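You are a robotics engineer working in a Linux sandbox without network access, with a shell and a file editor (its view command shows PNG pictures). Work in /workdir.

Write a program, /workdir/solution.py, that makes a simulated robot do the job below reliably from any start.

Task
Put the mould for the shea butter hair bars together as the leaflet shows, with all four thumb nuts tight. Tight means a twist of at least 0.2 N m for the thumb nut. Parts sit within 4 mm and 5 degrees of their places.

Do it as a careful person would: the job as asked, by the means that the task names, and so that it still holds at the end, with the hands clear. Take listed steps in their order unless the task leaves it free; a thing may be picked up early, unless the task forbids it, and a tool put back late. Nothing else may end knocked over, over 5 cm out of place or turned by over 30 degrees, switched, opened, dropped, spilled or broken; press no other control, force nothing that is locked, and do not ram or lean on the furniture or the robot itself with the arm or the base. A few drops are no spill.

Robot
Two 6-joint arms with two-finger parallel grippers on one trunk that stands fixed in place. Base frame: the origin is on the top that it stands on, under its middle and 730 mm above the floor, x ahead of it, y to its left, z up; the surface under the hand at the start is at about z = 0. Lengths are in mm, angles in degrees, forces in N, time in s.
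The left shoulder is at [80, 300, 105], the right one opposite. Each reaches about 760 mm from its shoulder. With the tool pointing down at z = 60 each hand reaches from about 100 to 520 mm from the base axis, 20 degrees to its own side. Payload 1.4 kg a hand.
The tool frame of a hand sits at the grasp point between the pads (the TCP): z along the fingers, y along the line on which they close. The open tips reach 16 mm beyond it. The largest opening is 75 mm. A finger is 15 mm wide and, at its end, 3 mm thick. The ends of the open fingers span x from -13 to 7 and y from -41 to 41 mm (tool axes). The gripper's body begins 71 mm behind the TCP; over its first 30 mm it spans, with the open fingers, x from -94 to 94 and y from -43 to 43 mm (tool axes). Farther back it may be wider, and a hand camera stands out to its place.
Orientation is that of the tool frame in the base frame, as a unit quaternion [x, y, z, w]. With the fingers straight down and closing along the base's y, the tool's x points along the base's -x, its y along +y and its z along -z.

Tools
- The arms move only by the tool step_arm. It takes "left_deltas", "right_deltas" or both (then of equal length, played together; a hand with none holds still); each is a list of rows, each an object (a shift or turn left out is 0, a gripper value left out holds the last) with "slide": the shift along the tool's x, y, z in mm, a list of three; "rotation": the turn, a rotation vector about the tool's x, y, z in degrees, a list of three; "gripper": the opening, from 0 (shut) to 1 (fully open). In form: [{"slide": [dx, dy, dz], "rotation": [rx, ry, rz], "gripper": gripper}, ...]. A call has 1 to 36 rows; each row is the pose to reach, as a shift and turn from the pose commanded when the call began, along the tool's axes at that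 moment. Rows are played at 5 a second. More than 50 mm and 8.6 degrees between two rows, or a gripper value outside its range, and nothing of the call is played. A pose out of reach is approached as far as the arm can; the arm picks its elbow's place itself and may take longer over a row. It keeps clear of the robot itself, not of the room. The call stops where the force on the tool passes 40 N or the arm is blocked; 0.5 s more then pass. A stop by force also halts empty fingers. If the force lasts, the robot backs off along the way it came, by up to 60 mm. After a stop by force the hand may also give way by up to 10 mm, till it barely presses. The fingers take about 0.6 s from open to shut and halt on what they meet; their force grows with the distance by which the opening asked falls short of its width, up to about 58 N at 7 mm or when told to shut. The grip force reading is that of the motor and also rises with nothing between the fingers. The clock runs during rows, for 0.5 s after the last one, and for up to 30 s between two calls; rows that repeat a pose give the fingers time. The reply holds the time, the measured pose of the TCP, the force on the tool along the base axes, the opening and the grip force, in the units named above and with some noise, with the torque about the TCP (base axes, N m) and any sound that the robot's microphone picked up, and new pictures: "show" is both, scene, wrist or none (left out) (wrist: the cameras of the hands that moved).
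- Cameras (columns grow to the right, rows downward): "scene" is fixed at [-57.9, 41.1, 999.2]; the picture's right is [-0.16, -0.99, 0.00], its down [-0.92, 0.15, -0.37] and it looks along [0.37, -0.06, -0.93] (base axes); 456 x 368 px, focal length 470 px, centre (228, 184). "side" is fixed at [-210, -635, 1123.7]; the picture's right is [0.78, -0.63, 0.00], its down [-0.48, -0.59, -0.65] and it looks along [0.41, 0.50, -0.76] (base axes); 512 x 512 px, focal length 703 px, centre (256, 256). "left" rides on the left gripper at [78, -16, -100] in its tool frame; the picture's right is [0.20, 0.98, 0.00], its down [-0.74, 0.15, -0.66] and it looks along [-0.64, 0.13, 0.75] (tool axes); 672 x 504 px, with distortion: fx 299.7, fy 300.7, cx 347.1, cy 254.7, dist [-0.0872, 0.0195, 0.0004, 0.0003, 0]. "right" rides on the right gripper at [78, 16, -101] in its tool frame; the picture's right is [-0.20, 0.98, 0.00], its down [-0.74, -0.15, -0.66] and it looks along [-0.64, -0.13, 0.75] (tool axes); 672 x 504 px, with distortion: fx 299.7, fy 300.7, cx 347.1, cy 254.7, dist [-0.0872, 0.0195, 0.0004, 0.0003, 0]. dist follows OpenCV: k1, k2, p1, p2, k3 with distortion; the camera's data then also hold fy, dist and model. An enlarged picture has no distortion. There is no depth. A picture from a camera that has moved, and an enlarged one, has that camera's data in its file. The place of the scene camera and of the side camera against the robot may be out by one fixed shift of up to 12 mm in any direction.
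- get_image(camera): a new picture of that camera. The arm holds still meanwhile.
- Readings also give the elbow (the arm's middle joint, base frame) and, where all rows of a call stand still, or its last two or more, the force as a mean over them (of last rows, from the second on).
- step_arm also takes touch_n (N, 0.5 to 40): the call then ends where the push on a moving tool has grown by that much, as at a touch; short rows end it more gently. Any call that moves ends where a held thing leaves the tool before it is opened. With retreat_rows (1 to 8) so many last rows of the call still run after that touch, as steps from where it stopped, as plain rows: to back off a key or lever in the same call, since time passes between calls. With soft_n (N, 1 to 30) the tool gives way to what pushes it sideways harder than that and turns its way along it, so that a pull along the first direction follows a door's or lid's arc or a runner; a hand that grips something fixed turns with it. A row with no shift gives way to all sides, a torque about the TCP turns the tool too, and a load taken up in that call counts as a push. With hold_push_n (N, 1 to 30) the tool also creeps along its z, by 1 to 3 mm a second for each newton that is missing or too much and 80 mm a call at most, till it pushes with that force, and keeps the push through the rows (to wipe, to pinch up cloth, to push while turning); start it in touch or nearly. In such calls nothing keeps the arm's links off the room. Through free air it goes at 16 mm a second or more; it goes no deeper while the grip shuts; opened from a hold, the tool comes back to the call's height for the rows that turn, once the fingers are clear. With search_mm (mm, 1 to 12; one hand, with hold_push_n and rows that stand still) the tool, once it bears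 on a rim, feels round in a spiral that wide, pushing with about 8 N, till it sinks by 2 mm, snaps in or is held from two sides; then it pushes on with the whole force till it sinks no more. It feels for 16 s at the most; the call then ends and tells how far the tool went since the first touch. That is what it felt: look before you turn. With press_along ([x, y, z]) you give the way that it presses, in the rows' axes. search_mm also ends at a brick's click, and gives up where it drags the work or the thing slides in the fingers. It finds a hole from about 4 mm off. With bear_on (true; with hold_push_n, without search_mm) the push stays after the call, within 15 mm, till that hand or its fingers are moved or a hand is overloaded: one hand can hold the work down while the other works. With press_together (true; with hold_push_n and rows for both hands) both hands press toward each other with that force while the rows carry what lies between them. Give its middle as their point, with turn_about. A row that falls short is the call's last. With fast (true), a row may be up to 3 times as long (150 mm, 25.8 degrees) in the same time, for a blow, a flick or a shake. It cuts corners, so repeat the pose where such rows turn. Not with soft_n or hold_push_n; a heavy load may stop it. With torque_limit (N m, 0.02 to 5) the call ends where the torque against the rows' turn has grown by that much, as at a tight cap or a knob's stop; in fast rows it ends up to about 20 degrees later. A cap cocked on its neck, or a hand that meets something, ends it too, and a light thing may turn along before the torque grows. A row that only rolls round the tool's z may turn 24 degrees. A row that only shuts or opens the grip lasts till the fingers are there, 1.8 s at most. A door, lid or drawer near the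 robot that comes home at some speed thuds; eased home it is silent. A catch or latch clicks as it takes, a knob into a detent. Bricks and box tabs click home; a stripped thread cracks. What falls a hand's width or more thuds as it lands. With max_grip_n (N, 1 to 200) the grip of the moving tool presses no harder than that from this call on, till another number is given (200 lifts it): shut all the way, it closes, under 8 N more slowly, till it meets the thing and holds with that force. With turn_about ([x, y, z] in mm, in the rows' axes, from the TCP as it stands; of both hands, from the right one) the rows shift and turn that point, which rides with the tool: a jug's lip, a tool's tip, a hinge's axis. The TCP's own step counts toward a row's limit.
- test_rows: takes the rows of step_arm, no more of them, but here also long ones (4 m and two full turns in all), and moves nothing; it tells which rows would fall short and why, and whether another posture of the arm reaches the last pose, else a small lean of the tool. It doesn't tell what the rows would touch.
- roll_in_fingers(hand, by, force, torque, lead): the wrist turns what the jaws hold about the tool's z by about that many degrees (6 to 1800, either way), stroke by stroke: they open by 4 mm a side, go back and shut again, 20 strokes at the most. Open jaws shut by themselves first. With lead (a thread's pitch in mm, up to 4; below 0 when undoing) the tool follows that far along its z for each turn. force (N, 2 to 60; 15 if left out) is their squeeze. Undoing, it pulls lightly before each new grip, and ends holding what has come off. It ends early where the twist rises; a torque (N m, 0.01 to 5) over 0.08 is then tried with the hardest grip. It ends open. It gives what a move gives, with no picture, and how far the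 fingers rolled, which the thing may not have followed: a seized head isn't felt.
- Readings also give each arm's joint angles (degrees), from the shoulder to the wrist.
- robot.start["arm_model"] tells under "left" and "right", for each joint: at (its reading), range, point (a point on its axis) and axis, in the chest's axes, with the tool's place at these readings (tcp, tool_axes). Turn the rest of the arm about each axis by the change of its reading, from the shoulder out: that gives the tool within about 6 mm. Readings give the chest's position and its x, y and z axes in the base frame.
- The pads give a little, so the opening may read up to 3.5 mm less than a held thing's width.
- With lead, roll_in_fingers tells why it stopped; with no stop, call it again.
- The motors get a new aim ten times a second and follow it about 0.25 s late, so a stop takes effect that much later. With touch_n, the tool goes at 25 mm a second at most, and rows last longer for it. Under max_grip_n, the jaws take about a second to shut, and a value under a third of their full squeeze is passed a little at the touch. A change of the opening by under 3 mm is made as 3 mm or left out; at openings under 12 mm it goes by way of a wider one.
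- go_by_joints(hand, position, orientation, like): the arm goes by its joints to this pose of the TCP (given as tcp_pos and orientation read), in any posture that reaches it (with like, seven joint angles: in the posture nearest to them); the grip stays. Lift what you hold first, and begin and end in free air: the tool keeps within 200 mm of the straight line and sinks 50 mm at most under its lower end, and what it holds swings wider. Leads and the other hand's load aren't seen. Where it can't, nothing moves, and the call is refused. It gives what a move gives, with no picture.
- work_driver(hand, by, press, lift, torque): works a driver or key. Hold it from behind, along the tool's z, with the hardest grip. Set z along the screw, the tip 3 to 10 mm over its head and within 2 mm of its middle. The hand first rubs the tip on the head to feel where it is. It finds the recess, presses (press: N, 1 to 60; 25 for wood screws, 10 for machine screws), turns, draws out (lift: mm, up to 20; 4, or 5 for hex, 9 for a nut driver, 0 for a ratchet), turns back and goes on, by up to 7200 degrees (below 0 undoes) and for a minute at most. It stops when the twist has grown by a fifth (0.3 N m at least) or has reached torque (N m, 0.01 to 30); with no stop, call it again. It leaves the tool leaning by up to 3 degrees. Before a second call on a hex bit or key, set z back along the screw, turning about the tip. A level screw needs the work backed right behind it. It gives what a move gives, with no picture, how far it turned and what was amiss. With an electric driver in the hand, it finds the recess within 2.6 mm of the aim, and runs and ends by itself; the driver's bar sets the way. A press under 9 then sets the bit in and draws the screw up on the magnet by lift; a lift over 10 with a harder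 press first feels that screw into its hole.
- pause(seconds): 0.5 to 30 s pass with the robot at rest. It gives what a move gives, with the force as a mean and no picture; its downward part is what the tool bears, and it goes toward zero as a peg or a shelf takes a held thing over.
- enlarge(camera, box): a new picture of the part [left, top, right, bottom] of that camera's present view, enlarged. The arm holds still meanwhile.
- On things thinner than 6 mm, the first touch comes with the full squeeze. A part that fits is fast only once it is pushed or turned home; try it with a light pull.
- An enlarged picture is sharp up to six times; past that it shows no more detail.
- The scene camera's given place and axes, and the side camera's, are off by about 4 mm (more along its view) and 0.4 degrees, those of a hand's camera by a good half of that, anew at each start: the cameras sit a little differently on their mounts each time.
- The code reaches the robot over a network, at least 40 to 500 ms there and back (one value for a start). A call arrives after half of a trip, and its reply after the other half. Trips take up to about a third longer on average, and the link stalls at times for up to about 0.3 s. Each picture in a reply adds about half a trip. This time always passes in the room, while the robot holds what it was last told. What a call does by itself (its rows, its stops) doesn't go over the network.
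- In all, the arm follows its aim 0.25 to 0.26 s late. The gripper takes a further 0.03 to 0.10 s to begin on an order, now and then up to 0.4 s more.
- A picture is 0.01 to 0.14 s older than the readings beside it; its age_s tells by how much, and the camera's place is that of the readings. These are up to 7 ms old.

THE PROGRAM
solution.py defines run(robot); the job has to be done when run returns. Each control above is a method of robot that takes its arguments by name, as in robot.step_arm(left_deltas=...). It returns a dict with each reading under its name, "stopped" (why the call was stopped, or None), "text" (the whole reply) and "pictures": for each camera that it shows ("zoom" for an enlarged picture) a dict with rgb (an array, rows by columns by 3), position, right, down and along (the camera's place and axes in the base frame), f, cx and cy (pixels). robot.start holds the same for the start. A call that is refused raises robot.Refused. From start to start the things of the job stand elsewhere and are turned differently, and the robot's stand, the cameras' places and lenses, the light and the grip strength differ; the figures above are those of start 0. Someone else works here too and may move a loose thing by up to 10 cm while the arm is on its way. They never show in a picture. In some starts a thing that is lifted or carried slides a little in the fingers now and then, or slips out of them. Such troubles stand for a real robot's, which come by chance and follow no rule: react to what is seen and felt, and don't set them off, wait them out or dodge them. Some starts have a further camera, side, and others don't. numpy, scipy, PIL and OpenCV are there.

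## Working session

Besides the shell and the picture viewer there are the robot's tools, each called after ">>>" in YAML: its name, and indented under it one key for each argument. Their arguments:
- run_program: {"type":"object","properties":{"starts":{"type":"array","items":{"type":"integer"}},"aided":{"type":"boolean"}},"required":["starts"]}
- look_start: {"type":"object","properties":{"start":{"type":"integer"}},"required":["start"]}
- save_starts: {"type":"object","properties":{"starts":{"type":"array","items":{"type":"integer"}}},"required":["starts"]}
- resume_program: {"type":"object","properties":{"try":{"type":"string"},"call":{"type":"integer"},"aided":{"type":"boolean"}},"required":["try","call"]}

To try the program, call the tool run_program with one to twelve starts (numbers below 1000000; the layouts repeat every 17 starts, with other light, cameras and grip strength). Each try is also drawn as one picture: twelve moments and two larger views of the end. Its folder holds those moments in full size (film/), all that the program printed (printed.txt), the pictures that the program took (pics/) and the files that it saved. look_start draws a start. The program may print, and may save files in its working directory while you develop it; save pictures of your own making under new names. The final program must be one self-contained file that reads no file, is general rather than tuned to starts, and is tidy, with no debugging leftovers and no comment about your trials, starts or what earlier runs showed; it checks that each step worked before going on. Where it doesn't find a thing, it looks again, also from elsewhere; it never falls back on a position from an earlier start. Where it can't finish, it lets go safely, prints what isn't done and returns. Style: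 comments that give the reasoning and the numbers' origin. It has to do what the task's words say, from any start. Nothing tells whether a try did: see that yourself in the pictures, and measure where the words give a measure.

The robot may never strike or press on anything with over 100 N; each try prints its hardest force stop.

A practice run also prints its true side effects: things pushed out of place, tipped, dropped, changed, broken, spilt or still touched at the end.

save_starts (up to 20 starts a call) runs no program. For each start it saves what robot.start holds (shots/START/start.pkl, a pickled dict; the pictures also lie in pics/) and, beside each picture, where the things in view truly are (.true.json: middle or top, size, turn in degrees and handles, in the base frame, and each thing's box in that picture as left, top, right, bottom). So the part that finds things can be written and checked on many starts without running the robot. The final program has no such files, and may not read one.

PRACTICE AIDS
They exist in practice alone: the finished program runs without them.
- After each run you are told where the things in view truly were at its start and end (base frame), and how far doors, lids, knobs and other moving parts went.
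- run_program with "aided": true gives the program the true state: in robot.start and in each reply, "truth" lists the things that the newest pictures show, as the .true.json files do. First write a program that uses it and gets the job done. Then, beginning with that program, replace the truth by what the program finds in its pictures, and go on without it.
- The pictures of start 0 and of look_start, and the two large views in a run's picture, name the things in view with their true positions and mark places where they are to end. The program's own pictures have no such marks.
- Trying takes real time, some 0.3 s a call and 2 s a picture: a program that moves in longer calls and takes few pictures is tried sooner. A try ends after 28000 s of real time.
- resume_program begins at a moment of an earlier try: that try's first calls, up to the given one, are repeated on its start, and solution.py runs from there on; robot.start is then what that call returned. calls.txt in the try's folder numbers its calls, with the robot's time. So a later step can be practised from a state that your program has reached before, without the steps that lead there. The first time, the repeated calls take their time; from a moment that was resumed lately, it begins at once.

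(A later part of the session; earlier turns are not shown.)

>>> run_program:
  starts: [0,1,2,3,4,5,6,8,10,11,13,16]

```text
start 0: the program ran to its end; ended at 287 s after 108 calls; force stops 0; side effects: none; picture: runs/022_start0/film.png
truly, at the start (base frame, mm): long mould wall middle [338.0, 268.0, 23.0], turned 92.0 degrees; mould end wall middle [361.0, -300.0, 28.0], turned -114.0 degrees; clamp bar middle [133.0, -36.0, 7.0], turned 103.0 degrees; long mould wall middle [398.0, 288.0, 23.0], turned 88.0 degrees; mould end wall middle [394.0, -314.0, 28.0], turned -114.0 degrees; clamp bar middle [192.0, 126.0, 7.0], turned -89.0 degrees; long divider middle [427.0, -329.0, 27.0], turned -114.0 degrees; cross divider middle [262.0, -256.0, 35.0], turned -114.0 degrees; cross divider middle [295.0, -271.0, 35.0], turned -114.0 degrees; cross divider middle [328.0, -285.0, 35.0], turned -114.0 degrees; thumb nut middle [92.0, 75.0, 8.0], turned -82.0 degrees; thumb nut middle [225.0, 357.0, 8.0], turned 3.0 degrees; thumb nut middle [450.0, 322.0, 8.0], turned -56.0 degrees; thumb nut middle [244.0, 305.0, 8.0], turned 145.0 degrees; slotted block middle [345.0, -293.0, 8.0], turned -24.0 degrees; small hair roller middle [385.0, -531.0, 31.0], turned -180.0 degrees
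truly, at the end (base frame, mm): long mould wall middle [428.0, 10.0, 23.0], turned 100.0 degrees; mould end wall middle [361.0, -300.0, 28.0], turned -114.0 degrees; clamp bar middle [133.0, -36.0, 7.0], turned 103.0 degrees; long mould wall middle [398.0, 288.0, 23.0], turned 88.0 degrees; mould end wall middle [394.0, -314.0, 28.0], turned -114.0 degrees; clamp bar middle [218.0, 250.0, 7.0], turned 120.0 degrees; long divider middle [427.0, -329.0, 27.0], turned -114.0 degrees; cross divider middle [262.0, -256.0, 35.0], turned -114.0 degrees; cross divider middle [295.0, -271.0, 35.0], turned -114.0 degrees; cross divider middle [328.0, -285.0, 35.0], turned -114.0 degrees; thumb nut middle [92.0, 75.0, 8.0], turned -82.0 degrees; thumb nut middle [225.0, 357.0, 8.0], turned 3.0 degrees; thumb nut middle [450.0, 322.0, 8.0], turned -56.0 degrees; thumb nut middle [319.0, 262.0, 13.0], turned -79.0 degrees; slotted block middle [345.0, -293.0, 8.0], turned -24.0 degrees; large hair roller middle [319.0, -531.0, 31.0], turned -180.0 degrees
the thumb nut has left the left hand
nut away done 4 t182 []
the clamp bar has left the left hand
bar here done 3 t283 []
.py", line 224, in dev_run
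    try: body(Rec(robot))
         ~~~~^^^^^^^^^^^^
  File "solution.py", line 2668, in body
    try: part=j.plan([p for p in j.parts if p.kind==kind and p.parent is not j.base])[0]
              ~~~~~~^^^^^^^^^^^^^^^^^^^^^^^^^^^^^^^^^^^^^^^^^^^^^^^^^^^^^^^^^^^^^^^^^
  File "solution.py", line 1987, in plan
    take = np.array([[self.take_costs(arm, part) for arm in self.arms] for part in parts])
ValueError: setting an array element with a sequence. The requested array has an inhomogeneous shape after 2 dimensions. The detected shape was (4, 2) + inhomogeneous part.

calls 108 time 286.9 cpu 42

start 1: the program ran to its end; ended at 390 s after 145 calls; force stops 0; side effects: none; picture: runs/022_start1/film.png
truly, at the start (base frame, mm): long mould wall middle [503.0, 545.0, 23.0], turned 175.0 degrees; mould end wall middle [251.0, -97.0, 28.0], turned -99.0 degrees; clamp bar middle [132.0, 143.0, 7.0], turned 160.0 degrees; long mould wall middle [436.0, 286.0, 23.0], turned 97.0 degrees; mould end wall middle [287.0, -103.0, 28.0], turned -99.0 degrees; clamp bar middle [242.0, 380.0, 7.0], turned 37.0 degrees; long divider middle [322.0, -109.0, 27.0], turned -99.0 degrees; cross divider middle [144.0, -80.0, 35.0], turned -99.0 degrees; cross divider middle [180.0, -86.0, 35.0], turned -99.0 degrees; cross divider middle [216.0, -92.0, 35.0], turned -99.0 degrees; thumb nut middle [437.0, 481.0, 8.0], turned 97.0 degrees; thumb nut middle [141.0, 529.0, 8.0], turned -178.0 degrees; thumb nut middle [280.0, 618.0, 8.0], turned -147.0 degrees; thumb nut middle [176.0, 237.0, 8.0], turned 81.0 degrees; small hair roller middle [385.0, -331.0, 31.0], turned -180.0 degrees; large hair roller middle [319.0, -331.0, 31.0], turned -180.0 degrees
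truly, at the end (base frame, mm): long mould wall middle [503.0, 545.0, 23.0], turned 175.0 degrees; mould end wall middle [251.0, -97.0, 28.0], turned -99.0 degrees; clamp bar middle [132.0, 144.0, 7.0], turned 159.0 degrees; long mould wall middle [436.0, 286.0, 23.0], turned 97.0 degrees; mould end wall middle [164.0, 478.0, 23.0], turned 180.0 degrees; clamp bar middle [242.0, 380.0, 7.0], turned 37.0 degrees; long divider middle [322.0, -109.0, 27.0], turned -99.0 degrees; cross divider middle [144.0, -80.0, 35.0], turned -99.0 degrees; cross divider middle [180.0, -86.0, 35.0], turned -99.0 degrees; cross divider middle [216.0, -92.0, 35.0], turned -99.0 degrees; thumb nut middle [437.0, 481.0, 8.0], turned 97.0 degrees; thumb nut middle [52.0, 99.0, 13.0], turned -89.0 degrees; thumb nut middle [280.0, 618.0, 8.0], turned -147.0 degrees; thumb nut middle [176.0, 237.0, 8.0], turned 81.0 degrees; slotted block middle [233.0, -94.0, 8.0], turned -9.0 degrees; mould base middle [301.0, 180.0, 40.0], turned -90.0 degrees
the thumb nut has left the left hand
nut here done 3 t152 []
the end wall has left the right hand
end away done 5 t316 []
the thumb nut has left the left hand
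nut away NOT DONE 10 t386 ['no hand can take the thumb nut to its place', 'no hand can take the thumb nut to its place', 'no hand can take the thumb nut to its place', 'no hand can take the thumb nut to its place', 'no hand can take the thumb nut to its place', 'no hand can take the thumb nut to its place', 'no hand can take the thumb nut to its place', 'no hand can take the thumb nut to its place']
.py", line 224, in dev_run
    try: body(Rec(robot))
         ~~~~^^^^^^^^^^^^
  File "solution.py", line 2668, in body
    try: part=j.plan([p for p in j.parts if p.kind==kind and p.parent is not j.base])[0]
              ~~~~~~^^^^^^^^^^^^^^^^^^^^^^^^^^^^^^^^^^^^^^^^^^^^^^^^^^^^^^^^^^^^^^^^^
  File "solution.py", line 1987, in plan
    take = np.array([[self.take_costs(arm, part) for arm in self.arms] for part in parts])
ValueError: setting an array element with a sequence. The requested array has an inhomogeneous shape after 2 dimensions. The detected shape was (4, 2) + inhomogeneous part.

calls 145 time 386.2 cpu 61

start 2: the program ran to its end; ended at 653 s after 242 calls; force stops 0; side effects: none; picture: runs/022_start2/film.png
truly, at the start (base frame, mm): long mould wall middle [446.0, 715.0, 23.0], turned 81.0 degrees; mould end wall middle [257.0, 99.0, 28.0], turned -92.0 degrees; clamp bar middle [192.0, 757.0, 7.0], turned 161.0 degrees; long mould wall middle [185.0, 592.0, 23.0], turned -1.0 degrees; mould end wall middle [293.0, 98.0, 28.0], turned -92.0 degrees; clamp bar middle [141.0, 522.0, 7.0], turned 165.0 degrees; long divider middle [329.0, 97.0, 27.0], turned -92.0 degrees; cross divider middle [149.0, 102.0, 35.0], turned -92.0 degrees; cross divider middle [185.0, 101.0, 35.0], turned -92.0 degrees; cross divider middle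 [221.0, 100.0, 35.0], turned -92.0 degrees; thumb nut middle [185.0, 391.0, 8.0], turned -126.0 degrees; thumb nut middle [16.0, 736.0, 8.0], turned -3.0 degrees; thumb nut middle [374.0, 693.0, 8.0], turned 116.0 degrees; thumb nut middle [296.0, 812.0, 8.0], turned -65.0 degrees; medium hair roller middle [385.0, -267.0, 31.0], turned -180.0 degrees; small hair roller middle [385.0, -335.0, 31.0], turned -180.0 degrees
truly, at the end (base frame, mm): long mould wall middle [446.0, 715.0, 23.0], turned 81.0 degrees; mould end wall middle [140.0, 649.0, 23.0], turned -180.0 degrees; clamp bar middle [192.0, 757.0, 7.0], turned 161.0 degrees; long mould wall middle [185.0, 592.0, 23.0], turned -1.0 degrees; mould end wall middle [293.0, 98.0, 28.0], turned -92.0 degrees; clamp bar middle [141.0, 522.0, 7.0], turned 165.0 degrees; long divider middle [329.0, 97.0, 27.0], turned -92.0 degrees; cross divider middle [149.0, 102.0, 35.0], turned -92.0 degrees; cross divider middle [185.0, 101.0, 35.0], turned -92.0 degrees; cross divider middle [221.0, 100.0, 35.0], turned -92.0 degrees; thumb nut middle [145.0, -39.0, 8.0], turned 48.0 degrees; thumb nut middle [293.0, 373.0, 27.0], turned -55.0 degrees; thumb nut middle [374.0, 693.0, 8.0], turned 116.0 degrees; thumb nut middle [296.0, 812.0, 8.0], turned -65.0 degrees; mould base middle [301.0, 380.0, 40.0], turned -90.0 degrees; slotted block middle [239.0, 99.0, 8.0], turned -2.0 degrees
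the thumb nut has left the left hand
nut away done 8 t307 ['injected', 'the fingers shut to 0.0 mm on the thumb nut']
the end wall has left the left hand
end away done 5 t474 []
the thumb nut has left the left hand
nut here done 3 t585 []
the thumb nut has left the left hand
nut away NOT DONE 10 t647 ['no hand can take the thumb nut to its place', 'no hand can take the thumb nut to its place', 'no hand can take the thumb nut to its place', 'no hand can take the thumb nut to its place', 'no hand can take the thumb nut to its place', 'no hand can take the thumb nut to its place', 'no hand can take the thumb nut to its place', 'no hand can take the thumb nut to its place']
calls 242 time 646.6 cpu 110

start 3: the program ran to its end; ended at 771 s after 249 calls; force stops 0; side effects: none; picture: runs/022_start3/film.png
truly, at the start (base frame, mm): long mould wall middle [399.0, 153.0, 23.0], turned -95.0 degrees; mould end wall middle [260.0, -358.0, 28.0], turned -85.0 degrees; clamp bar middle [121.0, -146.0, 7.0], turned 167.0 degrees; long mould wall middle [469.0, 149.0, 23.0], turned -84.0 degrees; mould end wall middle [296.0, -355.0, 28.0], turned -85.0 degrees; clamp bar middle [157.0, 83.0, 7.0], turned 81.0 degrees; long divider middle [332.0, -351.0, 27.0], turned -85.0 degrees; cross divider middle [152.0, -368.0, 35.0], turned -85.0 degrees; cross divider middle [188.0, -365.0, 35.0], turned -85.0 degrees; cross divider middle [224.0, -361.0, 35.0], turned -85.0 degrees; thumb nut middle [420.0, -39.0, 8.0], turned -169.0 degrees; thumb nut middle [260.0, 183.0, 8.0], turned -11.0 degrees; thumb nut middle [324.0, 128.0, 8.0], turned -89.0 degrees; thumb nut middle [265.0, 88.0, 8.0], turned 133.0 degrees; leaflet middle [584.0, -223.0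, 133.0], turned -86.0 degrees; slotted block middle [242.0, -360.0, 8.0], turned 5.0 degrees
truly, at the end (base frame, mm): long mould wall middle [399.0, 153.0, 23.0], turned -95.0 degrees; mould end wall middle [102.0, -427.0, 13.0], turned 13.0 degrees; clamp bar middle [121.0, -146.0, 7.0], turned 167.0 degrees; long mould wall middle [469.0, 149.0, 23.0], turned -84.0 degrees; mould end wall middle [296.0, -355.0, 28.0], turned -85.0 degrees; clamp bar middle [157.0, 83.0, 7.0], turned 81.0 degrees; long divider middle [332.0, -351.0, 27.0], turned -85.0 degrees; cross divider middle [152.0, -368.0, 35.0], turned -85.0 degrees; cross divider middle [188.0, -365.0, 35.0], turned -85.0 degrees; cross divider middle [224.0, -361.0, 35.0], turned -85.0 degrees; thumb nut middle [420.0, -39.0, 8.0], turned -169.0 degrees; thumb nut middle [260.0, 183.0, 8.0], turned -11.0 degrees; thumb nut middle [324.0, 128.0, 8.0], turned -89.0 degrees; thumb nut middle [126.0, -60.0, 8.0], turned -101.0 degrees; folded grey t-shirt middle [234.0, 539.0, 13.0], turned -89.0 degrees; folded pink t-shirt middle [226.0, 543.0, -8.0], turned -91.0 degrees
the thumb nut has left the left hand
nut away done 3 t215 []
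the end wall has left the right hand
end away NOT DONE 7 t771 ['what looked like the end wall from afar is not it', 'what looked like the end wall from afar is not it', 'what looked like the end wall from afar is not it', 'what looked like the end wall from afar is not it', 'what looked like the end wall from afar is not it', 'HOPELESS not found: end wall']
calls 249 time 771.0 cpu 186

start 4: the program ran to its end; ended at 921 s after 317 calls; force stops 0; side effects: bars nut3 on the floor; picture: runs/022_start4/film.png
truly, at the start (base frame, mm): long mould wall middle [362.0, 452.0, 23.0], turned 81.0 degrees; mould end wall middle [279.0, -114.0, 28.0], turned -67.0 degrees; clamp bar middle [539.0, 485.0, 7.0], turned 79.0 degrees; long mould wall middle [431.0, 143.0, 23.0], turned -76.0 degrees; mould end wall middle [312.0, -99.0, 28.0], turned -67.0 degrees; clamp bar middle [296.0, 420.0, 7.0], turned -89.0 degrees; long divider middle [345.0, -85.0, 27.0], turned -67.0 degrees; cross divider middle [179.0, -156.0, 35.0], turned -67.0 degrees; cross divider middle [213.0, -142.0, 35.0], turned -67.0 degrees; cross divider middle [246.0, -128.0, 35.0], turned -67.0 degrees; thumb nut middle [165.0, 441.0, 8.0], turned -130.0 degrees; thumb nut middle [67.0, 424.0, 8.0], turned -21.0 degrees; thumb nut middle [131.0, 184.0, 8.0], turned -83.0 degrees; thumb nut middle [26.0, 564.0, 8.0], turned -157.0 degrees; small hair roller middle [385.0, -331.0, 31.0], turned -180.0 degrees; large hair roller middle [319.0, -331.0, 31.0], turned -180.0 degrees
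truly, at the end (base frame, mm): long mould wall middle [362.0, 452.0, 23.0], turned 81.0 degrees; mould end wall middle [279.0, -114.0, 28.0], turned -67.0 degrees; clamp bar middle [539.0, 485.0, 7.0], turned 79.0 degrees; long mould wall middle [431.0, 143.0, 23.0], turned -76.0 degrees; mould end wall middle [312.0, -99.0, 28.0], turned -67.0 degrees; clamp bar middle [296.0, 420.0, 7.0], turned -89.0 degrees; long divider middle [345.0, -85.0, 27.0], turned -67.0 degrees; cross divider middle [179.0, -156.0, 35.0], turned -67.0 degrees; cross divider middle [213.0, -142.0, 35.0], turned -67.0 degrees; cross divider middle [246.0, -128.0, 35.0], turned -67.0 degrees; thumb nut middle [134.0, 30.0, 8.0], turned -76.0 degrees; thumb nut middle [67.0, 424.0, 8.0], turned -21.0 degrees; thumb nut middle [131.0, 184.0, 8.0], turned -83.0 degrees; thumb nut middle [36.0, 603.0, -722.0], turned 10.0 degrees; slotted block middle [262.0, -121.0, 8.0], turned 23.0 degrees; large hair roller middle [319.0, -331.0, 31.0], turned -180.0 degrees
the thumb nut has left the left hand
nut away done 7 t327 ['the fingers shut to 0.0 mm on the thumb nut', 'the fingers shut to 0.0 mm on the thumb nut']
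the thumb nut has left the left hand
nut here NOT DONE 7 t920 ['injected', 'what looked like the thumb nut from afar is not it', 'what looked like the thumb nut from afar is not it', 'what looked like the thumb nut from afar is not it']
calls 317 time 920.4 cpu 159

start 5: the program ran to its end; ended at 756 s after 271 calls; force stops 0; side effects: none; picture: runs/022_start5/film.png
truly, at the start (base frame, mm): long mould wall middle [316.0, 227.0, 23.0], turned -82.0 degrees; mould end wall middle [307.0, -281.0, 28.0], turned -66.0 degrees; clamp bar middle [156.0, 408.0, 7.0], turned -15.0 degrees; long mould wall middle [413.0, 242.0, 23.0], turned 99.0 degrees; mould end wall middle [340.0, -267.0, 28.0], turned -66.0 degrees; clamp bar middle [444.0, 48.0, 7.0], turned 72.0 degrees; long divider middle [373.0, -252.0, 27.0], turned -66.0 degrees; cross divider middle [208.0, -324.0, 35.0], turned -66.0 degrees; cross divider middle [241.0, -310.0, 35.0], turned -66.0 degrees; cross divider middle [274.0, -295.0, 35.0], turned -66.0 degrees; thumb nut middle [252.0, 223.0, 8.0], turned -149.0 degrees; thumb nut middle [400.0, 445.0, 8.0], turned 96.0 degrees; thumb nut middle [529.0, 265.0, 8.0], turned 145.0 degrees; thumb nut middle [123.0, 216.0, 8.0], turned -127.0 degrees; slotted block middle [290.0, -288.0, 8.0], turned 24.0 degrees; small hair roller middle [385.0, -531.0, 31.0], turned -180.0 degrees
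truly, at the end (base frame, mm): long mould wall middle [317.0, 227.0, 23.0], turned -83.0 degrees; mould end wall middle [145.0, 130.0, 23.0], turned -21.0 degrees; clamp bar middle [156.0, 408.0, 7.0], turned -15.0 degrees; long mould wall middle [413.0, 242.0, 23.0], turned 99.0 degrees; mould end wall middle [340.0, -267.0, 28.0], turned -66.0 degrees; clamp bar middle [444.0, 48.0, 7.0], turned 72.0 degrees; long divider middle [373.0, -252.0, 27.0], turned -66.0 degrees; cross divider middle [208.0, -324.0, 35.0], turned -66.0 degrees; cross divider middle [241.0, -310.0, 35.0], turned -66.0 degrees; cross divider middle [274.0, -295.0, 35.0], turned -66.0 degrees; thumb nut middle [289.0, 261.0, 15.0], turned 157.0 degrees; thumb nut middle [400.0, 445.0, 8.0], turned 96.0 degrees; thumb nut middle [529.0, 265.0, 8.0], turned 145.0 degrees; thumb nut middle [123.0, 216.0, 8.0], turned -127.0 degrees; medium hair roller middle [253.0, -531.0, 31.0], turned -180.0 degrees; clip rail middle [196.0, -635.0, 14.0], turned -90.0 degrees
the thumb nut has left the left hand
nut away done 3 t152 []
the end wall has left the right hand
end away done 5 t330 []
the thumb nut has left the left hand
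nut here NOT DONE 5 t756 ['what looked like the thumb nut from afar is not it', 'what looked like the thumb nut from afar is not it', 'what looked like the thumb nut from afar is not it', 'HOPELESS not found: thumb nut']
calls 271 time 756.0 cpu 149

start 6: the program ran to its end; ended at 631 s after 193 calls; force stops 0; side effects: none; picture: runs/022_start6/film.png
truly, at the start (base frame, mm): long mould wall middle [401.0, 394.0, 23.0], turned 2.0 degrees; mould end wall middle [260.0, -315.0, 28.0], turned -82.0 degrees; clamp bar middle [384.0, 293.0, 7.0], turned 5.0 degrees; long mould wall middle [108.0, -11.0, 23.0], turned 82.0 degrees; mould end wall middle [296.0, -310.0, 28.0], turned -82.0 degrees; clamp bar middle [418.0, 175.0, 7.0], turned 97.0 degrees; long divider middle [331.0, -305.0, 27.0], turned -82.0 degrees; cross divider middle [153.0, -329.0, 35.0], turned -82.0 degrees; cross divider middle [189.0, -324.0, 35.0], turned -82.0 degrees; cross divider middle [224.0, -319.0, 35.0], turned -82.0 degrees; thumb nut middle [124.0, 200.0, 8.0], turned 157.0 degrees; thumb nut middle [314.0, 206.0, 8.0], turned -114.0 degrees; thumb nut middle [233.0, 156.0, 8.0], turned -163.0 degrees; thumb nut middle [232.0, 355.0, 8.0], turned 41.0 degrees; slotted block middle [242.0, -317.0, 8.0], turned 8.0 degrees; small hair roller middle [385.0, -531.0, 31.0], turned -180.0 degrees
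truly, at the end (base frame, mm): long mould wall middle [401.0, 394.0, 23.0], turned 2.0 degrees; mould end wall middle [260.0, -315.0, 28.0], turned -82.0 degrees; clamp bar middle [388.0, 291.0, 7.0], turned 6.0 degrees; long mould wall middle [108.0, -11.0, 23.0], turned 82.0 degrees; mould end wall middle [296.0, -310.0, 28.0], turned -82.0 degrees; clamp bar middle [418.0, 175.0, 7.0], turned 97.0 degrees; long divider middle [331.0, -305.0, 27.0], turned -82.0 degrees; cross divider middle [153.0, -329.0, 35.0], turned -82.0 degrees; cross divider middle [189.0, -324.0, 35.0], turned -82.0 degrees; cross divider middle [224.0, -319.0, 35.0], turned -82.0 degrees; thumb nut middle [124.0, 200.0, 8.0], turned 157.0 degrees; thumb nut middle [314.0, 206.0, 8.0], turned -114.0 degrees; thumb nut middle [233.0, 156.0, 8.0], turned -163.0 degrees; thumb nut middle [392.0, 266.0, 15.0], turned 147.0 degrees; medium hair roller middle [253.0, -531.0, 31.0], turned -180.0 degrees; clip rail middle [196.0, -635.0, 14.0], turned -90.0 degrees
the thumb nut has left the left hand
nut here NOT DONE 6 t631 ['what looked like the thumb nut from afar is not it', 'what looked like the thumb nut from afar is not it', 'what looked like the thumb nut from afar is not it', 'what looked like the thumb nut from afar is not it', 'HOPELESS not found: thumb nut']
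calls 193 time 630.6 cpu 153

start 8: the program ran to its end; ended at 637 s after 255 calls; force stops 0; side effects: bars side1 was dropped, not set down; bars nut3 was dropped, not set down; bars nut0 was dropped, not set down; picture: runs/022_start8/film.png
truly, at the start (base frame, mm): long mould wall middle [354.0, 129.0, 23.0], turned -95.0 degrees; mould end wall middle [303.0, -425.0, 28.0], turned -104.0 degrees; clamp bar middle [283.0, 83.0, 7.0], turned 84.0 degrees; long mould wall middle [403.0, 193.0, 23.0], turned 91.0 degrees; mould end wall middle [338.0, -433.0, 28.0], turned -104.0 degrees; clamp bar middle [134.0, 106.0, 7.0], turned -20.0 degrees; long divider middle [373.0, -442.0, 27.0], turned -104.0 degrees; cross divider middle [199.0, -399.0, 35.0], turned -104.0 degrees; cross divider middle [234.0, -408.0, 35.0], turned -104.0 degrees; cross divider middle [268.0, -416.0, 35.0], turned -104.0 degrees; thumb nut middle [189.0, 7.0, 8.0], turned 100.0 degrees; thumb nut middle [519.0, 208.0, 8.0], turned 4.0 degrees; thumb nut middle [343.0, 291.0, 8.0], turned 62.0 degrees; thumb nut middle [134.0, 31.0, 8.0], turned 120.0 degrees; medium hair roller middle [253.0, -631.0, 31.0], turned -180.0 degrees; slotted block middle [286.0, -420.0, 8.0], turned -14.0 degrees
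truly, at the end (base frame, mm): long mould wall middle [355.0, 129.0, 23.0], turned -95.0 degrees; mould end wall middle [303.0, -425.0, 28.0], turned -104.0 degrees; clamp bar middle [308.0, 80.0, 7.0], turned 71.0 degrees; long mould wall middle [355.0, -121.0, 37.0], turned -90.0 degrees; mould end wall middle [338.0, -433.0, 28.0], turned -104.0 degrees; clamp bar middle [134.0, 106.0, 7.0], turned -20.0 degrees; long divider middle [373.0, -442.0, 27.0], turned -104.0 degrees; cross divider middle [199.0, -399.0, 35.0], turned -104.0 degrees; cross divider middle [234.0, -408.0, 35.0], turned -104.0 degrees; cross divider middle [268.0, -416.0, 35.0], turned -104.0 degrees; thumb nut middle [213.0, 298.0, 8.0], turned -175.0 degrees; thumb nut middle [519.0, 208.0, 8.0], turned 4.0 degrees; thumb nut middle [343.0, 291.0, 8.0], turned 62.0 degrees; thumb nut middle [123.0, -32.0, 8.0], turned 49.0 degrees; mould base middle [301.0, -120.0, 40.0], turned -90.0 degrees; leaflet middle [566.0, -122.0, 133.0], turned -93.0 degrees
the thumb nut has left the right hand
nut here done 3 t221 []
the thumb nut has left the right hand
nut away done 7 t426 ['injected']
the long wall has left the left hand
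wall away done 7 t634 ['the right arm stopped: it fell short', 'the left arm stopped: it fell short']
calls 255 time 636.9 cpu 95

start 10: the program ran to its end; ended at 669 s after 275 calls; force stops 0; side effects: bars nut0 was dropped, not set down; bars nut3 was dropped, not set down; picture: runs/022_start10/film.png
truly, at the start (base frame, mm): long mould wall middle [303.0, 250.0, 23.0], turned 76.0 degrees; mould end wall middle [268.0, -256.0, 28.0], turned -83.0 degrees; clamp bar middle [159.0, 374.0, 7.0], turned 108.0 degrees; long mould wall middle [375.0, 224.0, 23.0], turned 90.0 degrees; mould end wall middle [303.0, -251.0, 28.0], turned -83.0 degrees; clamp bar middle [486.0, 302.0, 7.0], turned -49.0 degrees; long divider middle [339.0, -247.0, 27.0], turned -83.0 degrees; cross divider middle [161.0, -269.0, 35.0], turned -83.0 degrees; cross divider middle [196.0, -265.0, 35.0], turned -83.0 degrees; cross divider middle [232.0, -260.0, 35.0], turned -83.0 degrees; thumb nut middle [213.0, 194.0, 8.0], turned 62.0 degrees; thumb nut middle [264.0, 392.0, 8.0], turned 179.0 degrees; thumb nut middle [182.0, 107.0, 8.0], turned -23.0 degrees; thumb nut middle [392.0, 387.0, 8.0], turned -143.0 degrees; slotted block middle [250.0, -258.0, 8.0], turned 7.0 degrees; leaflet middle [553.0, -93.0, 133.0], turned -88.0 degrees
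truly, at the end (base frame, mm): long mould wall middle [313.0, 258.0, 23.0], turned 84.0 degrees; mould end wall middle [268.0, -256.0, 28.0], turned -83.0 degrees; clamp bar middle [159.0, 374.0, 7.0], turned 108.0 degrees; long mould wall middle [375.0, 224.0, 23.0], turned 90.0 degrees; mould end wall middle [303.0, -251.0, 28.0], turned -83.0 degrees; clamp bar middle [486.0, 302.0, 7.0], turned -49.0 degrees; long divider middle [339.0, -247.0, 27.0], turned -83.0 degrees; cross divider middle [161.0, -269.0, 35.0], turned -83.0 degrees; cross divider middle [196.0, -265.0, 35.0], turned -83.0 degrees; cross divider middle [185.0, -392.0, 2.0], turned -175.0 degrees; thumb nut middle [262.0, 124.0, 8.0], turned 171.0 degrees; thumb nut middle [264.0, 392.0, 8.0], turned 179.0 degrees; thumb nut middle [182.0, 107.0, 8.0], turned -23.0 degrees; thumb nut middle [163.0, 124.0, 13.0], turned 133.0 degrees; mould base middle [301.0, -20.0, 40.0], turned -90.0 degrees; slotted block middle [250.0, -258.0, 8.0], turned 7.0 degrees
the thumb nut has left the left hand
nut away done 3 t153 []
the thumb nut has left the left hand
nut here NOT DONE 10 t514 ['the thumb nut is not where it was', 'the fingers shut to 0.0 mm on the thumb nut', 'the fingers shut to 0.0 mm on the thumb nut', 'the fingers shut to 0.0 mm on the thumb nut', 'the fingers shut to 0.0 mm on the thumb nut']
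the cross divider has left the right hand
cross away NOT DONE 10 t586 ['no hand can take the cross divider to its place', 'no hand can take the cross divider to its place', 'no hand can take the cross divider to its place', 'no hand can take the cross divider to its place', 'no hand can take the cross divider to its place', 'no hand can take the cross divider to its place', 'no hand can take the cross divider to its place', 'no hand can take the cross divider to its place']
the thumb nut has left the left hand
nut away NOT DONE 10 t665 ['no hand can take the thumb nut to its place', 'no hand can take the thumb nut to its place', 'no hand can take the thumb nut to its place', 'no hand can take the thumb nut to its place', 'no hand can take the thumb nut to its place', 'no hand can take the thumb nut to its place', 'no hand can take the thumb nut to its place', 'no hand can take the thumb nut to its place']
calls 275 time 665.3 cpu 123

start 11: the program ran to its end; ended at 223 s after 80 calls; force stops 0; side effects: none; picture: runs/022_start11/film.png
truly, at the start (base frame, mm): long mould wall middle [364.0, 331.0, 23.0], turned -92.0 degrees; mould end wall middle [304.0, -274.0, 28.0], turned -103.0 degrees; clamp bar middle [241.0, 294.0, 7.0], turned -101.0 degrees; long mould wall middle [472.0, 340.0, 23.0], turned -107.0 degrees; mould end wall middle [339.0, -282.0, 28.0], turned -103.0 degrees; clamp bar middle [103.0, 86.0, 7.0], turned 121.0 degrees; long divider middle [374.0, -290.0, 27.0], turned -103.0 degrees; cross divider middle [199.0, -250.0, 35.0], turned -103.0 degrees; cross divider middle [234.0, -258.0, 35.0], turned -103.0 degrees; cross divider middle [269.0, -266.0, 35.0], turned -103.0 degrees; thumb nut middle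 [305.0, 351.0, 8.0], turned 25.0 degrees; thumb nut middle [206.0, 432.0, 8.0], turned 177.0 degrees; thumb nut middle [312.0, 428.0, 8.0], turned 158.0 degrees; thumb nut middle [130.0, 240.0, 8.0], turned 151.0 degrees; slotted block middle [287.0, -270.0, 8.0], turned -13.0 degrees; small hair roller middle [385.0, -481.0, 31.0], turned -180.0 degrees
truly, at the end (base frame, mm): long mould wall middle [364.0, 331.0, 23.0], turned -92.0 degrees; mould end wall middle [161.0, 150.0, 23.0], turned -100.0 degrees; clamp bar middle [241.0, 294.0, 7.0], turned -101.0 degrees; long mould wall middle [472.0, 340.0, 23.0], turned -107.0 degrees; mould end wall middle [339.0, -282.0, 28.0], turned -103.0 degrees; clamp bar middle [101.0, 86.0, 7.0], turned 120.0 degrees; long divider middle [375.0, -290.0, 27.0], turned -103.0 degrees; cross divider middle [199.0, -250.0, 35.0], turned -103.0 degrees; cross divider middle [234.0, -258.0, 35.0], turned -103.0 degrees; cross divider middle [269.0, -266.0, 35.0], turned -103.0 degrees; thumb nut middle [217.0, 41.0, 13.0], turned -88.0 degrees; thumb nut middle [206.0, 432.0, 8.0], turned 177.0 degrees; thumb nut middle [312.0, 428.0, 8.0], turned 158.0 degrees; thumb nut middle [130.0, 240.0, 8.0], turned 151.0 degrees; slotted block middle [287.0, -270.0, 8.0], turned -13.0 degrees; mould base middle [301.0, 30.0, 40.0], turned -90.0 degrees
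the thumb nut has left the left hand
nut away NOT DONE 10 t111 ['no hand can take the thumb nut to its place', 'no hand can take the thumb nut to its place', 'no hand can take the thumb nut to its place', 'no hand can take the thumb nut to its place', 'no hand can take the thumb nut to its place', 'no hand can take the thumb nut to its place', 'no hand can take the thumb nut to its place', 'no hand can take the thumb nut to its place']
the end wall has left the right hand
end away done 3 t220 []
.py", line 224, in dev_run
    try: body(Rec(robot))
         ~~~~^^^^^^^^^^^^
  File "solution.py", line 2668, in body
    try: part=j.plan([p for p in j.parts if p.kind==kind and p.parent is not j.base])[0]
              ~~~~~~^^^^^^^^^^^^^^^^^^^^^^^^^^^^^^^^^^^^^^^^^^^^^^^^^^^^^^^^^^^^^^^^^
  File "solution.py", line 1987, in plan
    take = np.array([[self.take_costs(arm, part) for arm in self.arms] for part in parts])
ValueError: setting an array element with a sequence. The requested array has an inhomogeneous shape after 2 dimensions. The detected shape was (4, 2) + inhomogeneous part.

calls 80 time 222.6 cpu 38

start 13: the program ran to its end; ended at 481 s after 160 calls; force stops 0; side effects: none; picture: runs/022_start13/film.png
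truly, at the start (base frame, mm): long mould wall middle [324.0, 543.0, 23.0], turned -90.0 degrees; mould end wall middle [229.0, 37.0, 28.0], turned -82.0 degrees; clamp bar middle [113.0, 459.0, 7.0], turned 159.0 degrees; long mould wall middle [405.0, 548.0, 23.0], turned -95.0 degrees; mould end wall middle [264.0, 42.0, 28.0], turned -82.0 degrees; clamp bar middle [248.0, 486.0, 7.0], turned -65.0 degrees; long divider middle [300.0, 47.0, 27.0], turned -82.0 degrees; cross divider middle [122.0, 22.0, 35.0], turned -82.0 degrees; cross divider middle [157.0, 27.0, 35.0], turned -82.0 degrees; cross divider middle [193.0, 32.0, 35.0], turned -82.0 degrees; thumb nut middle [233.0, 603.0, 8.0], turned -58.0 degrees; thumb nut middle [307.0, 711.0, 8.0], turned 128.0 degrees; thumb nut middle [194.0, 383.0, 8.0], turned 146.0 degrees; thumb nut middle [136.0, 594.0, 8.0], turned -76.0 degrees; large hair roller middle [385.0, -299.0, 31.0], turned 180.0 degrees; small hair roller middle [385.0, -231.0, 31.0], turned -180.0 degrees
truly, at the end (base frame, mm): long mould wall middle [324.0, 543.0, 23.0], turned -90.0 degrees; mould end wall middle [126.0, 520.0, 23.0], turned -19.0 degrees; clamp bar middle [129.0, 669.0, 7.0], turned -20.0 degrees; long mould wall middle [405.0, 548.0, 23.0], turned -95.0 degrees; mould end wall middle [264.0, 42.0, 28.0], turned -82.0 degrees; clamp bar middle [248.0, 486.0, 7.0], turned -65.0 degrees; long divider middle [300.0, 47.0, 27.0], turned -82.0 degrees; cross divider middle [122.0, 22.0, 35.0], turned -82.0 degrees; cross divider middle [157.0, 27.0, 35.0], turned -82.0 degrees; cross divider middle [193.0, 32.0, 35.0], turned -82.0 degrees; thumb nut middle [144.0, 269.0, 13.0], turned 118.0 degrees; thumb nut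 middle [307.0, 711.0, 8.0], turned 128.0 degrees; thumb nut middle [194.0, 383.0, 8.0], turned 146.0 degrees; thumb nut middle [136.0, 594.0, 8.0], turned -76.0 degrees; slotted block middle [211.0, 34.0, 8.0], turned 8.0 degrees; mould base middle [301.0, 280.0, 40.0], turned -90.0 degrees
the thumb nut has left the left hand
nut here done 6 t198 ['injected']
the end wall has left the left hand
end away done 5 t392 []
the thumb nut has left the left hand
nut away NOT DONE 10 t476 ['no hand can take the thumb nut to its place', 'no hand can take the thumb nut to its place', 'no hand can take the thumb nut to its place', 'no hand can take the thumb nut to its place', 'no hand can take the thumb nut to its place', 'no hand can take the thumb nut to its place', 'no hand can take the thumb nut to its place', 'no hand can take the thumb nut to its place']
.py", line 224, in dev_run
    try: body(Rec(robot))
         ~~~~^^^^^^^^^^^^
  File "solution.py", line 2668, in body
    try: part=j.plan([p for p in j.parts if p.kind==kind and p.parent is not j.base])[0]
              ~~~~~~^^^^^^^^^^^^^^^^^^^^^^^^^^^^^^^^^^^^^^^^^^^^^^^^^^^^^^^^^^^^^^^^^
  File "solution.py", line 1987, in plan
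    take = np.array([[self.take_costs(arm, part) for arm in self.arms] for part in parts])
ValueError: setting an array element with a sequence. The requested array has an inhomogeneous shape after 2 dimensions. The detected shape was (4, 2) + inhomogeneous part.

calls 160 time 475.9 cpu 66

start 16: the program ran to its end; ended at 552 s after 205 calls; force stops 0; side effects: none; picture: runs/022_start16/film.png
truly, at the start (base frame, mm): long mould wall middle [450.0, 368.0, 23.0], turned -77.0 degrees; mould end wall middle [269.0, 10.0, 28.0], turned -55.0 degrees; clamp bar middle [163.0, 246.0, 7.0], turned -113.0 degrees; long mould wall middle [374.0, 590.0, 23.0], turned -26.0 degrees; mould end wall middle [299.0, 30.0, 28.0], turned -55.0 degrees; clamp bar middle [36.0, 588.0, 7.0], turned -109.0 degrees; long divider middle [328.0, 51.0, 27.0], turned -55.0 degrees; cross divider middle [180.0, -52.0, 35.0], turned -55.0 degrees; cross divider middle [210.0, -31.0, 35.0], turned -55.0 degrees; cross divider middle [239.0, -11.0, 35.0], turned -55.0 degrees; thumb nut middle [315.0, 446.0, 8.0], turned 153.0 degrees; thumb nut middle [132.0, 400.0, 8.0], turned -141.0 degrees; thumb nut middle [237.0, 589.0, 8.0], turned -10.0 degrees; thumb nut middle [340.0, 684.0, 8.0], turned -118.0 degrees; large hair roller middle [385.0, -299.0, 31.0], turned 180.0 degrees; small hair roller middle [385.0, -231.0, 31.0], turned -180.0 degrees
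truly, at the end (base frame, mm): long mould wall middle [450.0, 368.0, 23.0], turned -77.0 degrees; mould end wall middle [123.0, 132.0, 23.0], turned -20.0 degrees; clamp bar middle [163.0, 246.0, 7.0], turned -113.0 degrees; long mould wall middle [123.0, 490.0, 23.0], turned -160.0 degrees; mould end wall middle [299.0, 30.0, 28.0], turned -55.0 degrees; clamp bar middle [36.0, 588.0, 7.0], turned -109.0 degrees; long divider middle [328.0, 51.0, 27.0], turned -55.0 degrees; cross divider middle [180.0, -52.0, 35.0], turned -55.0 degrees; cross divider middle [210.0, -31.0, 35.0], turned -55.0 degrees; cross divider middle [239.0, -11.0, 35.0], turned -55.0 degrees; thumb nut middle [439.0, 534.0, 13.0], turned 50.0 degrees; thumb nut middle [132.0, 400.0, 8.0], turned -141.0 degrees; thumb nut middle [237.0, 589.0, 8.0], turned -10.0 degrees; thumb nut middle [340.0, 684.0, 8.0], turned -118.0 degrees; mould base middle [301.0, 280.0, 40.0], turned -90.0 degrees; small hair roller middle [385.0, -231.0, 31.0], turned -180.0 degrees
the thumb nut has left the left hand
nut away done 3 t156 []
the end wall has left the left hand
end here done 3 t275 []
the thumb nut has left the left hand
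nut away done 3 t382 []
the thumb nut has left the left hand
nut away done 4 t549 []
calls 205 time 552.0 cpu 80
```

```bash
cd /workdir && for s in 0 1 2 11 13 16; do echo "== $s"; grep -v "  view\|in hand\|test_rows\|CHECKPOINT\|nudge\|no hand can\|reach across" runs/022_start$s/log.txt | awk '/INJECT drop nut/{p=1} /INJECT drop (end|wall|bar|cross|long)/{p=0} p' | cut -c1-190 | head -42; done
```

```text
== 0
  28   84.5 INJECT drop nut [221.8 252.8 122.9] True
  29   86.5 step_arm -> left joints allow a turn about the tool's z of: [10.0, -70.0] | heard: thud
  30   88.5 TROUBLE injected
  31   88.5 DROPPED nut at [220.9 253.8 122.4]
  37  103.3 close in nut known False kept False at [319.2 262.2   7.6] up [-0.0, -0.0, 1.0] y [0.0, 1.0, 0.0]
  40  112.3 close in nut known True kept False at [324.8 246.   21.5] up [-1.0, -0.08, -0.05] y [0.05, -0.05, -1.0]
  44  127.5 close in nut known True kept False at [320.7 260.8  13.1] up [-0.98, -0.18, 0.0] y [-0.0, -0.0, -1.0]
  47  138.3 close in nut known True kept True at [320.6 260.9  12.9] up [-0.98, -0.18, -0.0] y [0.0, 0.0, -1.0]
  47  138.3 make room: wall 1 mm from the nut
  51  151.7 near [-1.9 -1.8  1.6] [ 0.7 -0.2 -0. ]
  53  155.9 at grasp [ 0.3 -0.9  0.8] [-0.  -0.4  0.3]
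  66  184.8 plan bar left cost 0.6 spot 0 margin 6 grasp [ 2. -0. 19.] [-0.  0. -1.]
  67  184.8 plan bar left cost 0.6 spot 0 margin 6 grasp [ 2. -0. 19.] [-0.  0. -1.]
  72  195.4 near [ 0.7  0.2 -0.1] [-0.   0.   0.1]
  74  199.2 at grasp [0.2 1.1 0.1] [-0.   0.  -0.2]
== 1
  22   67.2 INJECT drop nut [139.  536.7 151.8] True
  23   68.9 step_arm -> left joints allow a turn about the tool's z of: [80.0, -70.0] | heard: thud
  24   70.8 TROUBLE injected
  25   70.8 DROPPED nut at [138.3 537.1 151.9]
  30   84.4 close in nut known True kept False at [ 75.8 469.9   7.6] up [0.0, -0.0, 1.0] y [-0.0, 1.0, 0.0]
  35  105.6 close in nut known True kept True at [ 75.8 469.9   7.6] up [0.0, -0.0, 1.0] y [-0.0, 1.0, 0.0]
  36  105.6 plan nut left cost 0.1 spot 0 margin 6 grasp [ 1.  -1.7 19. ] [-0.  0. -1.]
  41  120.1 near [-1.   0.5  0.5] [ 0.1 -0.2 -0.1]
  43  123.7 at grasp [ 0.5 -0.8  0.6] [-0.1 -0.   0.1]
  55  155.2 plan end right cost 3.4 spot 0 margin 6 grasp [ 7.4 -0.  46.5] [-0.3  0.  -0.9]
  55  155.2 plan end right cost 3.4 spot 0 margin 6 grasp [ 7.4 -0.  46.5] [-0.3  0.  -0.9]
  61  167.4 near [-1.3 -1.4 -0. ] [-0.1 -0.  -0.1]
  63  171.4 at grasp [ 0.7 -1.  -0.2] [-0.1 -0.  -0.3]
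 133  351.1 INJECT drop nut [128.6  71.8 149.5] True
 134  352.7 step_arm -> left joints allow a turn about the tool's z of: [90.0, -70.0] | heard: thud
 135  354.7 TROUBLE injected
 136  354.7 DROPPED nut at [128.   72.5 151. ]
 142  374.9 close in nut known True kept False at [ 47.7 105.7  13.1] up [-1.0, -0.03, -0.0] y [0.0, 0.0, -1.0]
 145  386.2 close in nut known True kept True at [ 48.1 105.2  13. ] up [-1.0, -0.02, -0.0] y [0.0, -0.0, -1.0]
 145  386.2 Traceback (most recent call last):
  File "solution.py", line 224, in dev_run
    try: body(Rec(robot))
         ~~~~^^^^^^^^^^^^
  File "solution.py", line 2668, in body
    try: part=j.plan([p for p in j.parts if p.kind==kind and p.parent is not j.base])[0]
              ~~~~~~^^^^^^^^^^^^^^^^^^^^^^^^^^^^^^^^^^^^^^^^^^^^^^^^^^^^^^^^^^^^^^^^^
  File "solution.py", line 1987, in plan
    take = np.array([[self.take_costs(arm, part) for arm in self.arms] for part in parts])
ValueError: setting an array element with a sequence. The requested array has an inhomogeneous shape after 2 dimensions. The detected shape was (4, 2) + inhomogeneous part.

== 2
  41  123.0 INJECT drop nut [131.3 -53.9 118.3] True
  43  126.7 TROUBLE injected
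  44  126.7 DROPPED nut at [128.2 -53.1 119.5]
  49  138.4 close in nut known True kept False at [ 97.7 -60.4   7.6] up [-0.0, 0.0, -1.0] y [-0.0, -1.0, -0.0]
  52  148.8 close in nut known True kept True at [ 97.7 -60.2   7.6] up [-0.0, -0.0, -1.0] y [-0.0, -1.0, 0.0]
  52  148.8 fetch nut right cost 0.2 grasp [-1.5  1.3 -5.3] [ 0. -0.  1.]
  58  179.1 near [ 1.6  1.1 -1.6] [0.  0.3 0.2]
  60  182.6 at grasp [-1.4  0.3 -0.2] [-0.1  0.1 -0. ]
  64  191.1 meeting first [43.2 43.2 44.5 44.9 47.3 48.4 49.2 49.8 50.1 51.  51.9 52.  52.1 52.1 52.2 52.3 54.  54.8 56.4 57.8]
  64  191.1 meeting cost 24.7 of which grasp 20.6 at [331.1 -78.5 339.7] up [0.37, 0.86, -0.36] grasp [-3.1 -5.4 26.7] [ 0.3  0.4 -0.9]
  82  234.5 TROUBLE the fingers shut to 0.0 mm on the thumb nut
  86  247.9 meeting first [37.  38.6 40.  40.9 43.2 48.  48.3 49.2 49.9 50.5 50.9 51.7 52.4 52.7 52.8 52.8 54.9 57.3 58.3 58.6]
  86  247.9 meeting cost 28.1 of which grasp 24.3 at [336.5   3.7 338.9] up [0.26, 0.96, -0.09] grasp [ -5.9 -10.2  26.4] [ 0.3  0.6 -0.8]
 112  310.8 plan end left cost 0.7 spot 0 margin 6 grasp [-2.  0. 45.] [ 0.  0. -1.]
 112  310.8 plan end left cost 0.7 spot 0 margin 6 grasp [-2.  0. 45.] [ 0.  0. -1.]
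 117  322.3 near [-1.6  0.1 -1. ] [-0.2 -0.3  0.2]
 119  325.4 at grasp [ 0.  -0.1 -0.5] [ 0.3  0.1 -0.1]
 185  500.3 INJECT drop nut [172.3 381.  124.3] False
 186  502.3 step_arm -> left joints allow a turn about the tool's z of: [70.0, -190.0] | heard: thud
 187  504.2 TROUBLE injected
 188  504.2 DROPPED nut at [171.9 380.8 124.5]
 194  524.4 close in nut known True kept False at [172.5 378.5   7.6] up [-0.0, 0.0, 1.0] y [0.0, 1.0, -0.0]
 197  532.0 close in nut known True kept True at [172.2 379.6   7.6] up [-0.0, 0.0, 1.0] y [0.0, 1.0, -0.0]
 199  541.7 plan nut left cost 0.9 spot 0 margin 6 grasp [ 0.3 -2.  19. ] [-0.  0. -1.]
 204  552.8 near [0.4 1.7 1.3] [ 0.2 -0.1  0.3]
 206  556.3 at grasp [-0.   1.4  1. ] [-0.1  0.   0.1]
 218  588.1 plan nut left cost 0.7 spot 0 margin 6 grasp [-1.5  1.3 19. ] [ 0. -0. -1.]
 218  588.1 plan nut left cost 0.7 spot 0 margin 6 grasp [-1.5  1.3 19. ] [ 0. -0. -1.]
 223  598.3 near [ 0.3 -0.3 -1. ] [ 0.1 -0.1  0.2]
 225  601.8 at grasp [-0.9  0.7  0.6] [ 0.2  0.1 -0.1]
 230  620.1 INJECT drop nut [399.6 219.8 143.5] True
 231  622.1 step_arm -> left joints allow a turn about the tool's z of: [70.0, -160.0] | heard: thud
 232  624.3 TROUBLE injected
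 233  624.3 DROPPED nut at [399.3 220.2 142.9]
 239  639.1 close in nut known True kept False at [282.6 360.4  27.2] up [-0.8, -0.6, -0.0] y [0.0, 0.0, -1.0]
 242  646.6 close in nut known True kept True at [281.7 360.8  27. ] up [-0.81, -0.59, -0.0] y [0.0, 0.0, -1.0]
== 11
  24   77.6 INJECT drop nut [160.6 159.3 170.7] True
  25   79.2 step_arm -> left joints allow a turn about the tool's z of: [40.0, -170.0] | heard: thud
  26   81.0 TROUBLE injected
  27   81.0 DROPPED nut at [153.9 162.9 167. ]
  32   93.8 close in nut known True kept False at [214.7  55.   13.1] up [1.0, 0.06, 0.0] y [-0.0, 0.0, 1.0]
  36  111.2 close in nut known True kept True at [214.8  54.4  13.1] up [1.0, 0.05, 0.0] y [-0.0, 0.0, 1.0]
  36  111.2 plan end right cost 0.9 spot 0 margin 6 grasp [ 2. -0. 45.] [-0.  0. -1.]
  36  111.2 plan end right cost 0.9 spot 0 margin 6 grasp [ 2. -0. 45.] [-0.  0. -1.]
  42  131.7 near [-1.6  2.   1.6] [-0.8 -0.  -0.1]
  44  134.9 at grasp [0.1 0.2 0.3] [-0.  -0.4 -0.5]
== 13
  35  112.9 INJECT drop nut [172.3 524.5 146.9] True
  36  114.8 step_arm -> left joints allow a turn about the tool's z of: [110.0, -80.0] | heard: thud
  37  117.0 TROUBLE injected
  38  117.0 DROPPED nut at [172.1 524.5 147.3]
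  43  133.2 close in nut known True kept False at [155.3 452.   10.6] up [0.04, -0.04, 1.0] y [-0.67, 0.74, 0.05]
  46  143.7 close in nut known True kept True at [155.3 451.2   6.9] up [0.03, -0.03, 1.0] y [-0.67, 0.74, 0.04]
  47  143.7 make room: bar 3 mm from the nut
  51  160.0 near [ -0.8 -11.9  -0.6] [  2.2  -0.1 -10.9]
  53  164.1 near [0.5 0.2 0.6] [-0.2 -0.1  0.1]
  55  168.2 at grasp [0.2 0.1 0. ] [-0.1 -0.2  0.2]
  67  202.5 plan end left cost 0.8 spot 0 margin 6 grasp [-2.  0. 45.] [ 0.  0. -1.]
  67  202.5 plan end left cost 0.8 spot 0 margin 6 grasp [-2.  0. 45.] [ 0.  0. -1.]
  72  214.0 near [-0.3 -0.  -0. ] [0.1 0.3 0.2]
  74  217.8 at grasp [-0.5  1.   0.8] [-0.1 -0.2  0.1]
 147  431.9 INJECT drop nut [130.3 153.9 170.7] True
 148  434.1 step_arm -> left joints allow a turn about the tool's z of: [60.0, -40.0] | heard: thud
 149  436.4 TROUBLE injected
 150  436.4 DROPPED nut at [130.1 154.2 173.5]
 157  466.5 close in nut known True kept False at [146.3 264.5  13.1] up [0.9, 0.44, 0.0] y [-0.0, -0.0, 1.0]
 160  475.9 close in nut known True kept True at [146.4 264.4  13.1] up [0.9, 0.44, 0.0] y [-0.0, -0.0, 1.0]
 160  475.9 Traceback (most recent call last):
  File "solution.py", line 224, in dev_run
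    try: body(Rec(robot))
         ~~~~^^^^^^^^^^^^
  File "solution.py", line 2668, in body
    try: part=j.plan([p for p in j.parts if p.kind==kind and p.parent is not j.base])[0]
              ~~~~~~^^^^^^^^^^^^^^^^^^^^^^^^^^^^^^^^^^^^^^^^^^^^^^^^^^^^^^^^^^^^^^^^^
  File "solution.py", line 1987, in plan
    take = np.array([[self.take_costs(arm, part) for arm in self.arms] for part in parts])
ValueError: setting an array element with a sequence. The requested array has an inhomogeneous shape after 2 dimensions. The detected shape was (4, 2) + inhomogeneous part.

== 16
  24   75.6 INJECT drop nut [128.9 461.2 121.7] True
  26   79.4 TROUBLE injected
  27   79.4 DROPPED nut at [134.3 457.  122.8]
  33   93.8 close in nut known True kept False at [152.2 449.8   7.6] up [-0.0, 0.0, 1.0] y [0.0, 1.0, -0.0]
  37  104.8 close in nut known True kept True at [152.2 449.9   7.6] up [-0.0, 0.0, 1.0] y [0.0, 1.0, -0.0]
  39  114.1 plan nut left cost 0.1 spot 0 margin 6 grasp [-0.3 -2.  19. ] [ 0.  0. -1.]
  44  125.2 near [ 0.6 -0.  -2.1] [-0.3  0.3  0. ]
  46  128.5 at grasp [ 0.3  0.7 -1.2] [0.3 0.1 0.3]
  58  158.7 plan end left cost 1.0 spot 0 margin 6 grasp [-2.  0. 45.] [ 0.  0. -1.]
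  58  158.7 plan end left cost 1.0 spot 0 margin 6 grasp [-2.  0. 45.] [ 0.  0. -1.]
  64  174.1 near [-0.5 -0.1  1.2] [-1.   0.3 -0.2]
  66  177.5 at grasp [-0.3 -0.2  3. ] [-0.2 -0.2 -0. ]
 116  312.0 INJECT drop nut [156.1 456.7 174.9] True
 117  313.9 step_arm -> left joints allow a turn about the tool's z of: [90.0, -130.0] | heard: thud
 118  315.8 TROUBLE injected
 119  315.8 DROPPED nut at [156.  457.7 174.1]
 123  326.4 close in nut known True kept False at [314.9 444.1   7.6] up [0.0, -0.0, 1.0] y [-0.0, 1.0, 0.0]
 126  337.1 close in nut known True kept True at [313.8 444.5   7.7] up [0.0, -0.0, 1.0] y [-0.0, 1.0, 0.0]
 126  337.1 plan nut left cost 0.4 spot 0 margin 6 grasp [-1.  -1.7 19. ] [ 0.  0. -1.]
 131  350.1 near [0.8 0.5 1.1] [-0.2  0.3  0. ]
 133  353.6 at grasp [0.5 0.3 0.5] [ 0.3 -0.3  0.2]
 146  385.4 plan nut left cost 0.4 spot 0 margin 6 grasp [ 2. -0. 19.] [-0.  0. -1.]
 147  385.4 plan nut left cost 0.1 spot 0 margin 6 grasp [ 2. -0. 19.] [-0.  0. -1.]
 152  397.2 near [ 1.5 -1.1 -1. ] [0.2 0.4 0. ]
 154  400.6 at grasp [ 1.6 -0.2  0.1] [-0.2  0.   0.2]
 156  403.9 at grasp [ 0.4  0.4 -0.2] [-0.1  0.4  0. ]
 161  420.6 INJECT drop nut [130.7 466.3 126.6] True
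 162  422.5 step_arm -> left joints allow a turn about the tool's z of: [30.0, -20.0] | heard: thud
 163  424.5 TROUBLE injected
 164  424.5 DROPPED nut at [129.8 466.4 127.1]
 168  436.3 close in nut known False kept False at [129.8 466.4 127.1] up [-0.77, -0.29, 0.58] y [0.34, -0.94, -0.01]
 170  441.3 close in nut known False kept False at [129.8 466.4 127.1] up [-0.77, -0.29, 0.58] y [0.34, -0.94, -0.01]
 172  446.7 close in nut known False kept False at [129.8 466.4 127.1] up [-0.77, -0.29, 0.58] y [0.34, -0.94, -0.01]
 184  492.3 close in nut known True kept False at [447.5 537.3   9.8] up [0.75, -0.66, 0.08] y [-0.07, 0.05, 1.0]
 187  501.7 close in nut known True kept True at [447.1 538.2  13.6] up [0.75, -0.67, 0.02] y [-0.02, 0.01, 1.0]
 187  501.7 make room: wall 4 mm from the nut
 191  516.0 near [-0.8  0.8 -2.1] [ 0.  -0.1 -0.1]
 193  519.9 at grasp [ 0.5 -0.1 -1.6] [-0.4  0.2 -0.1]
```

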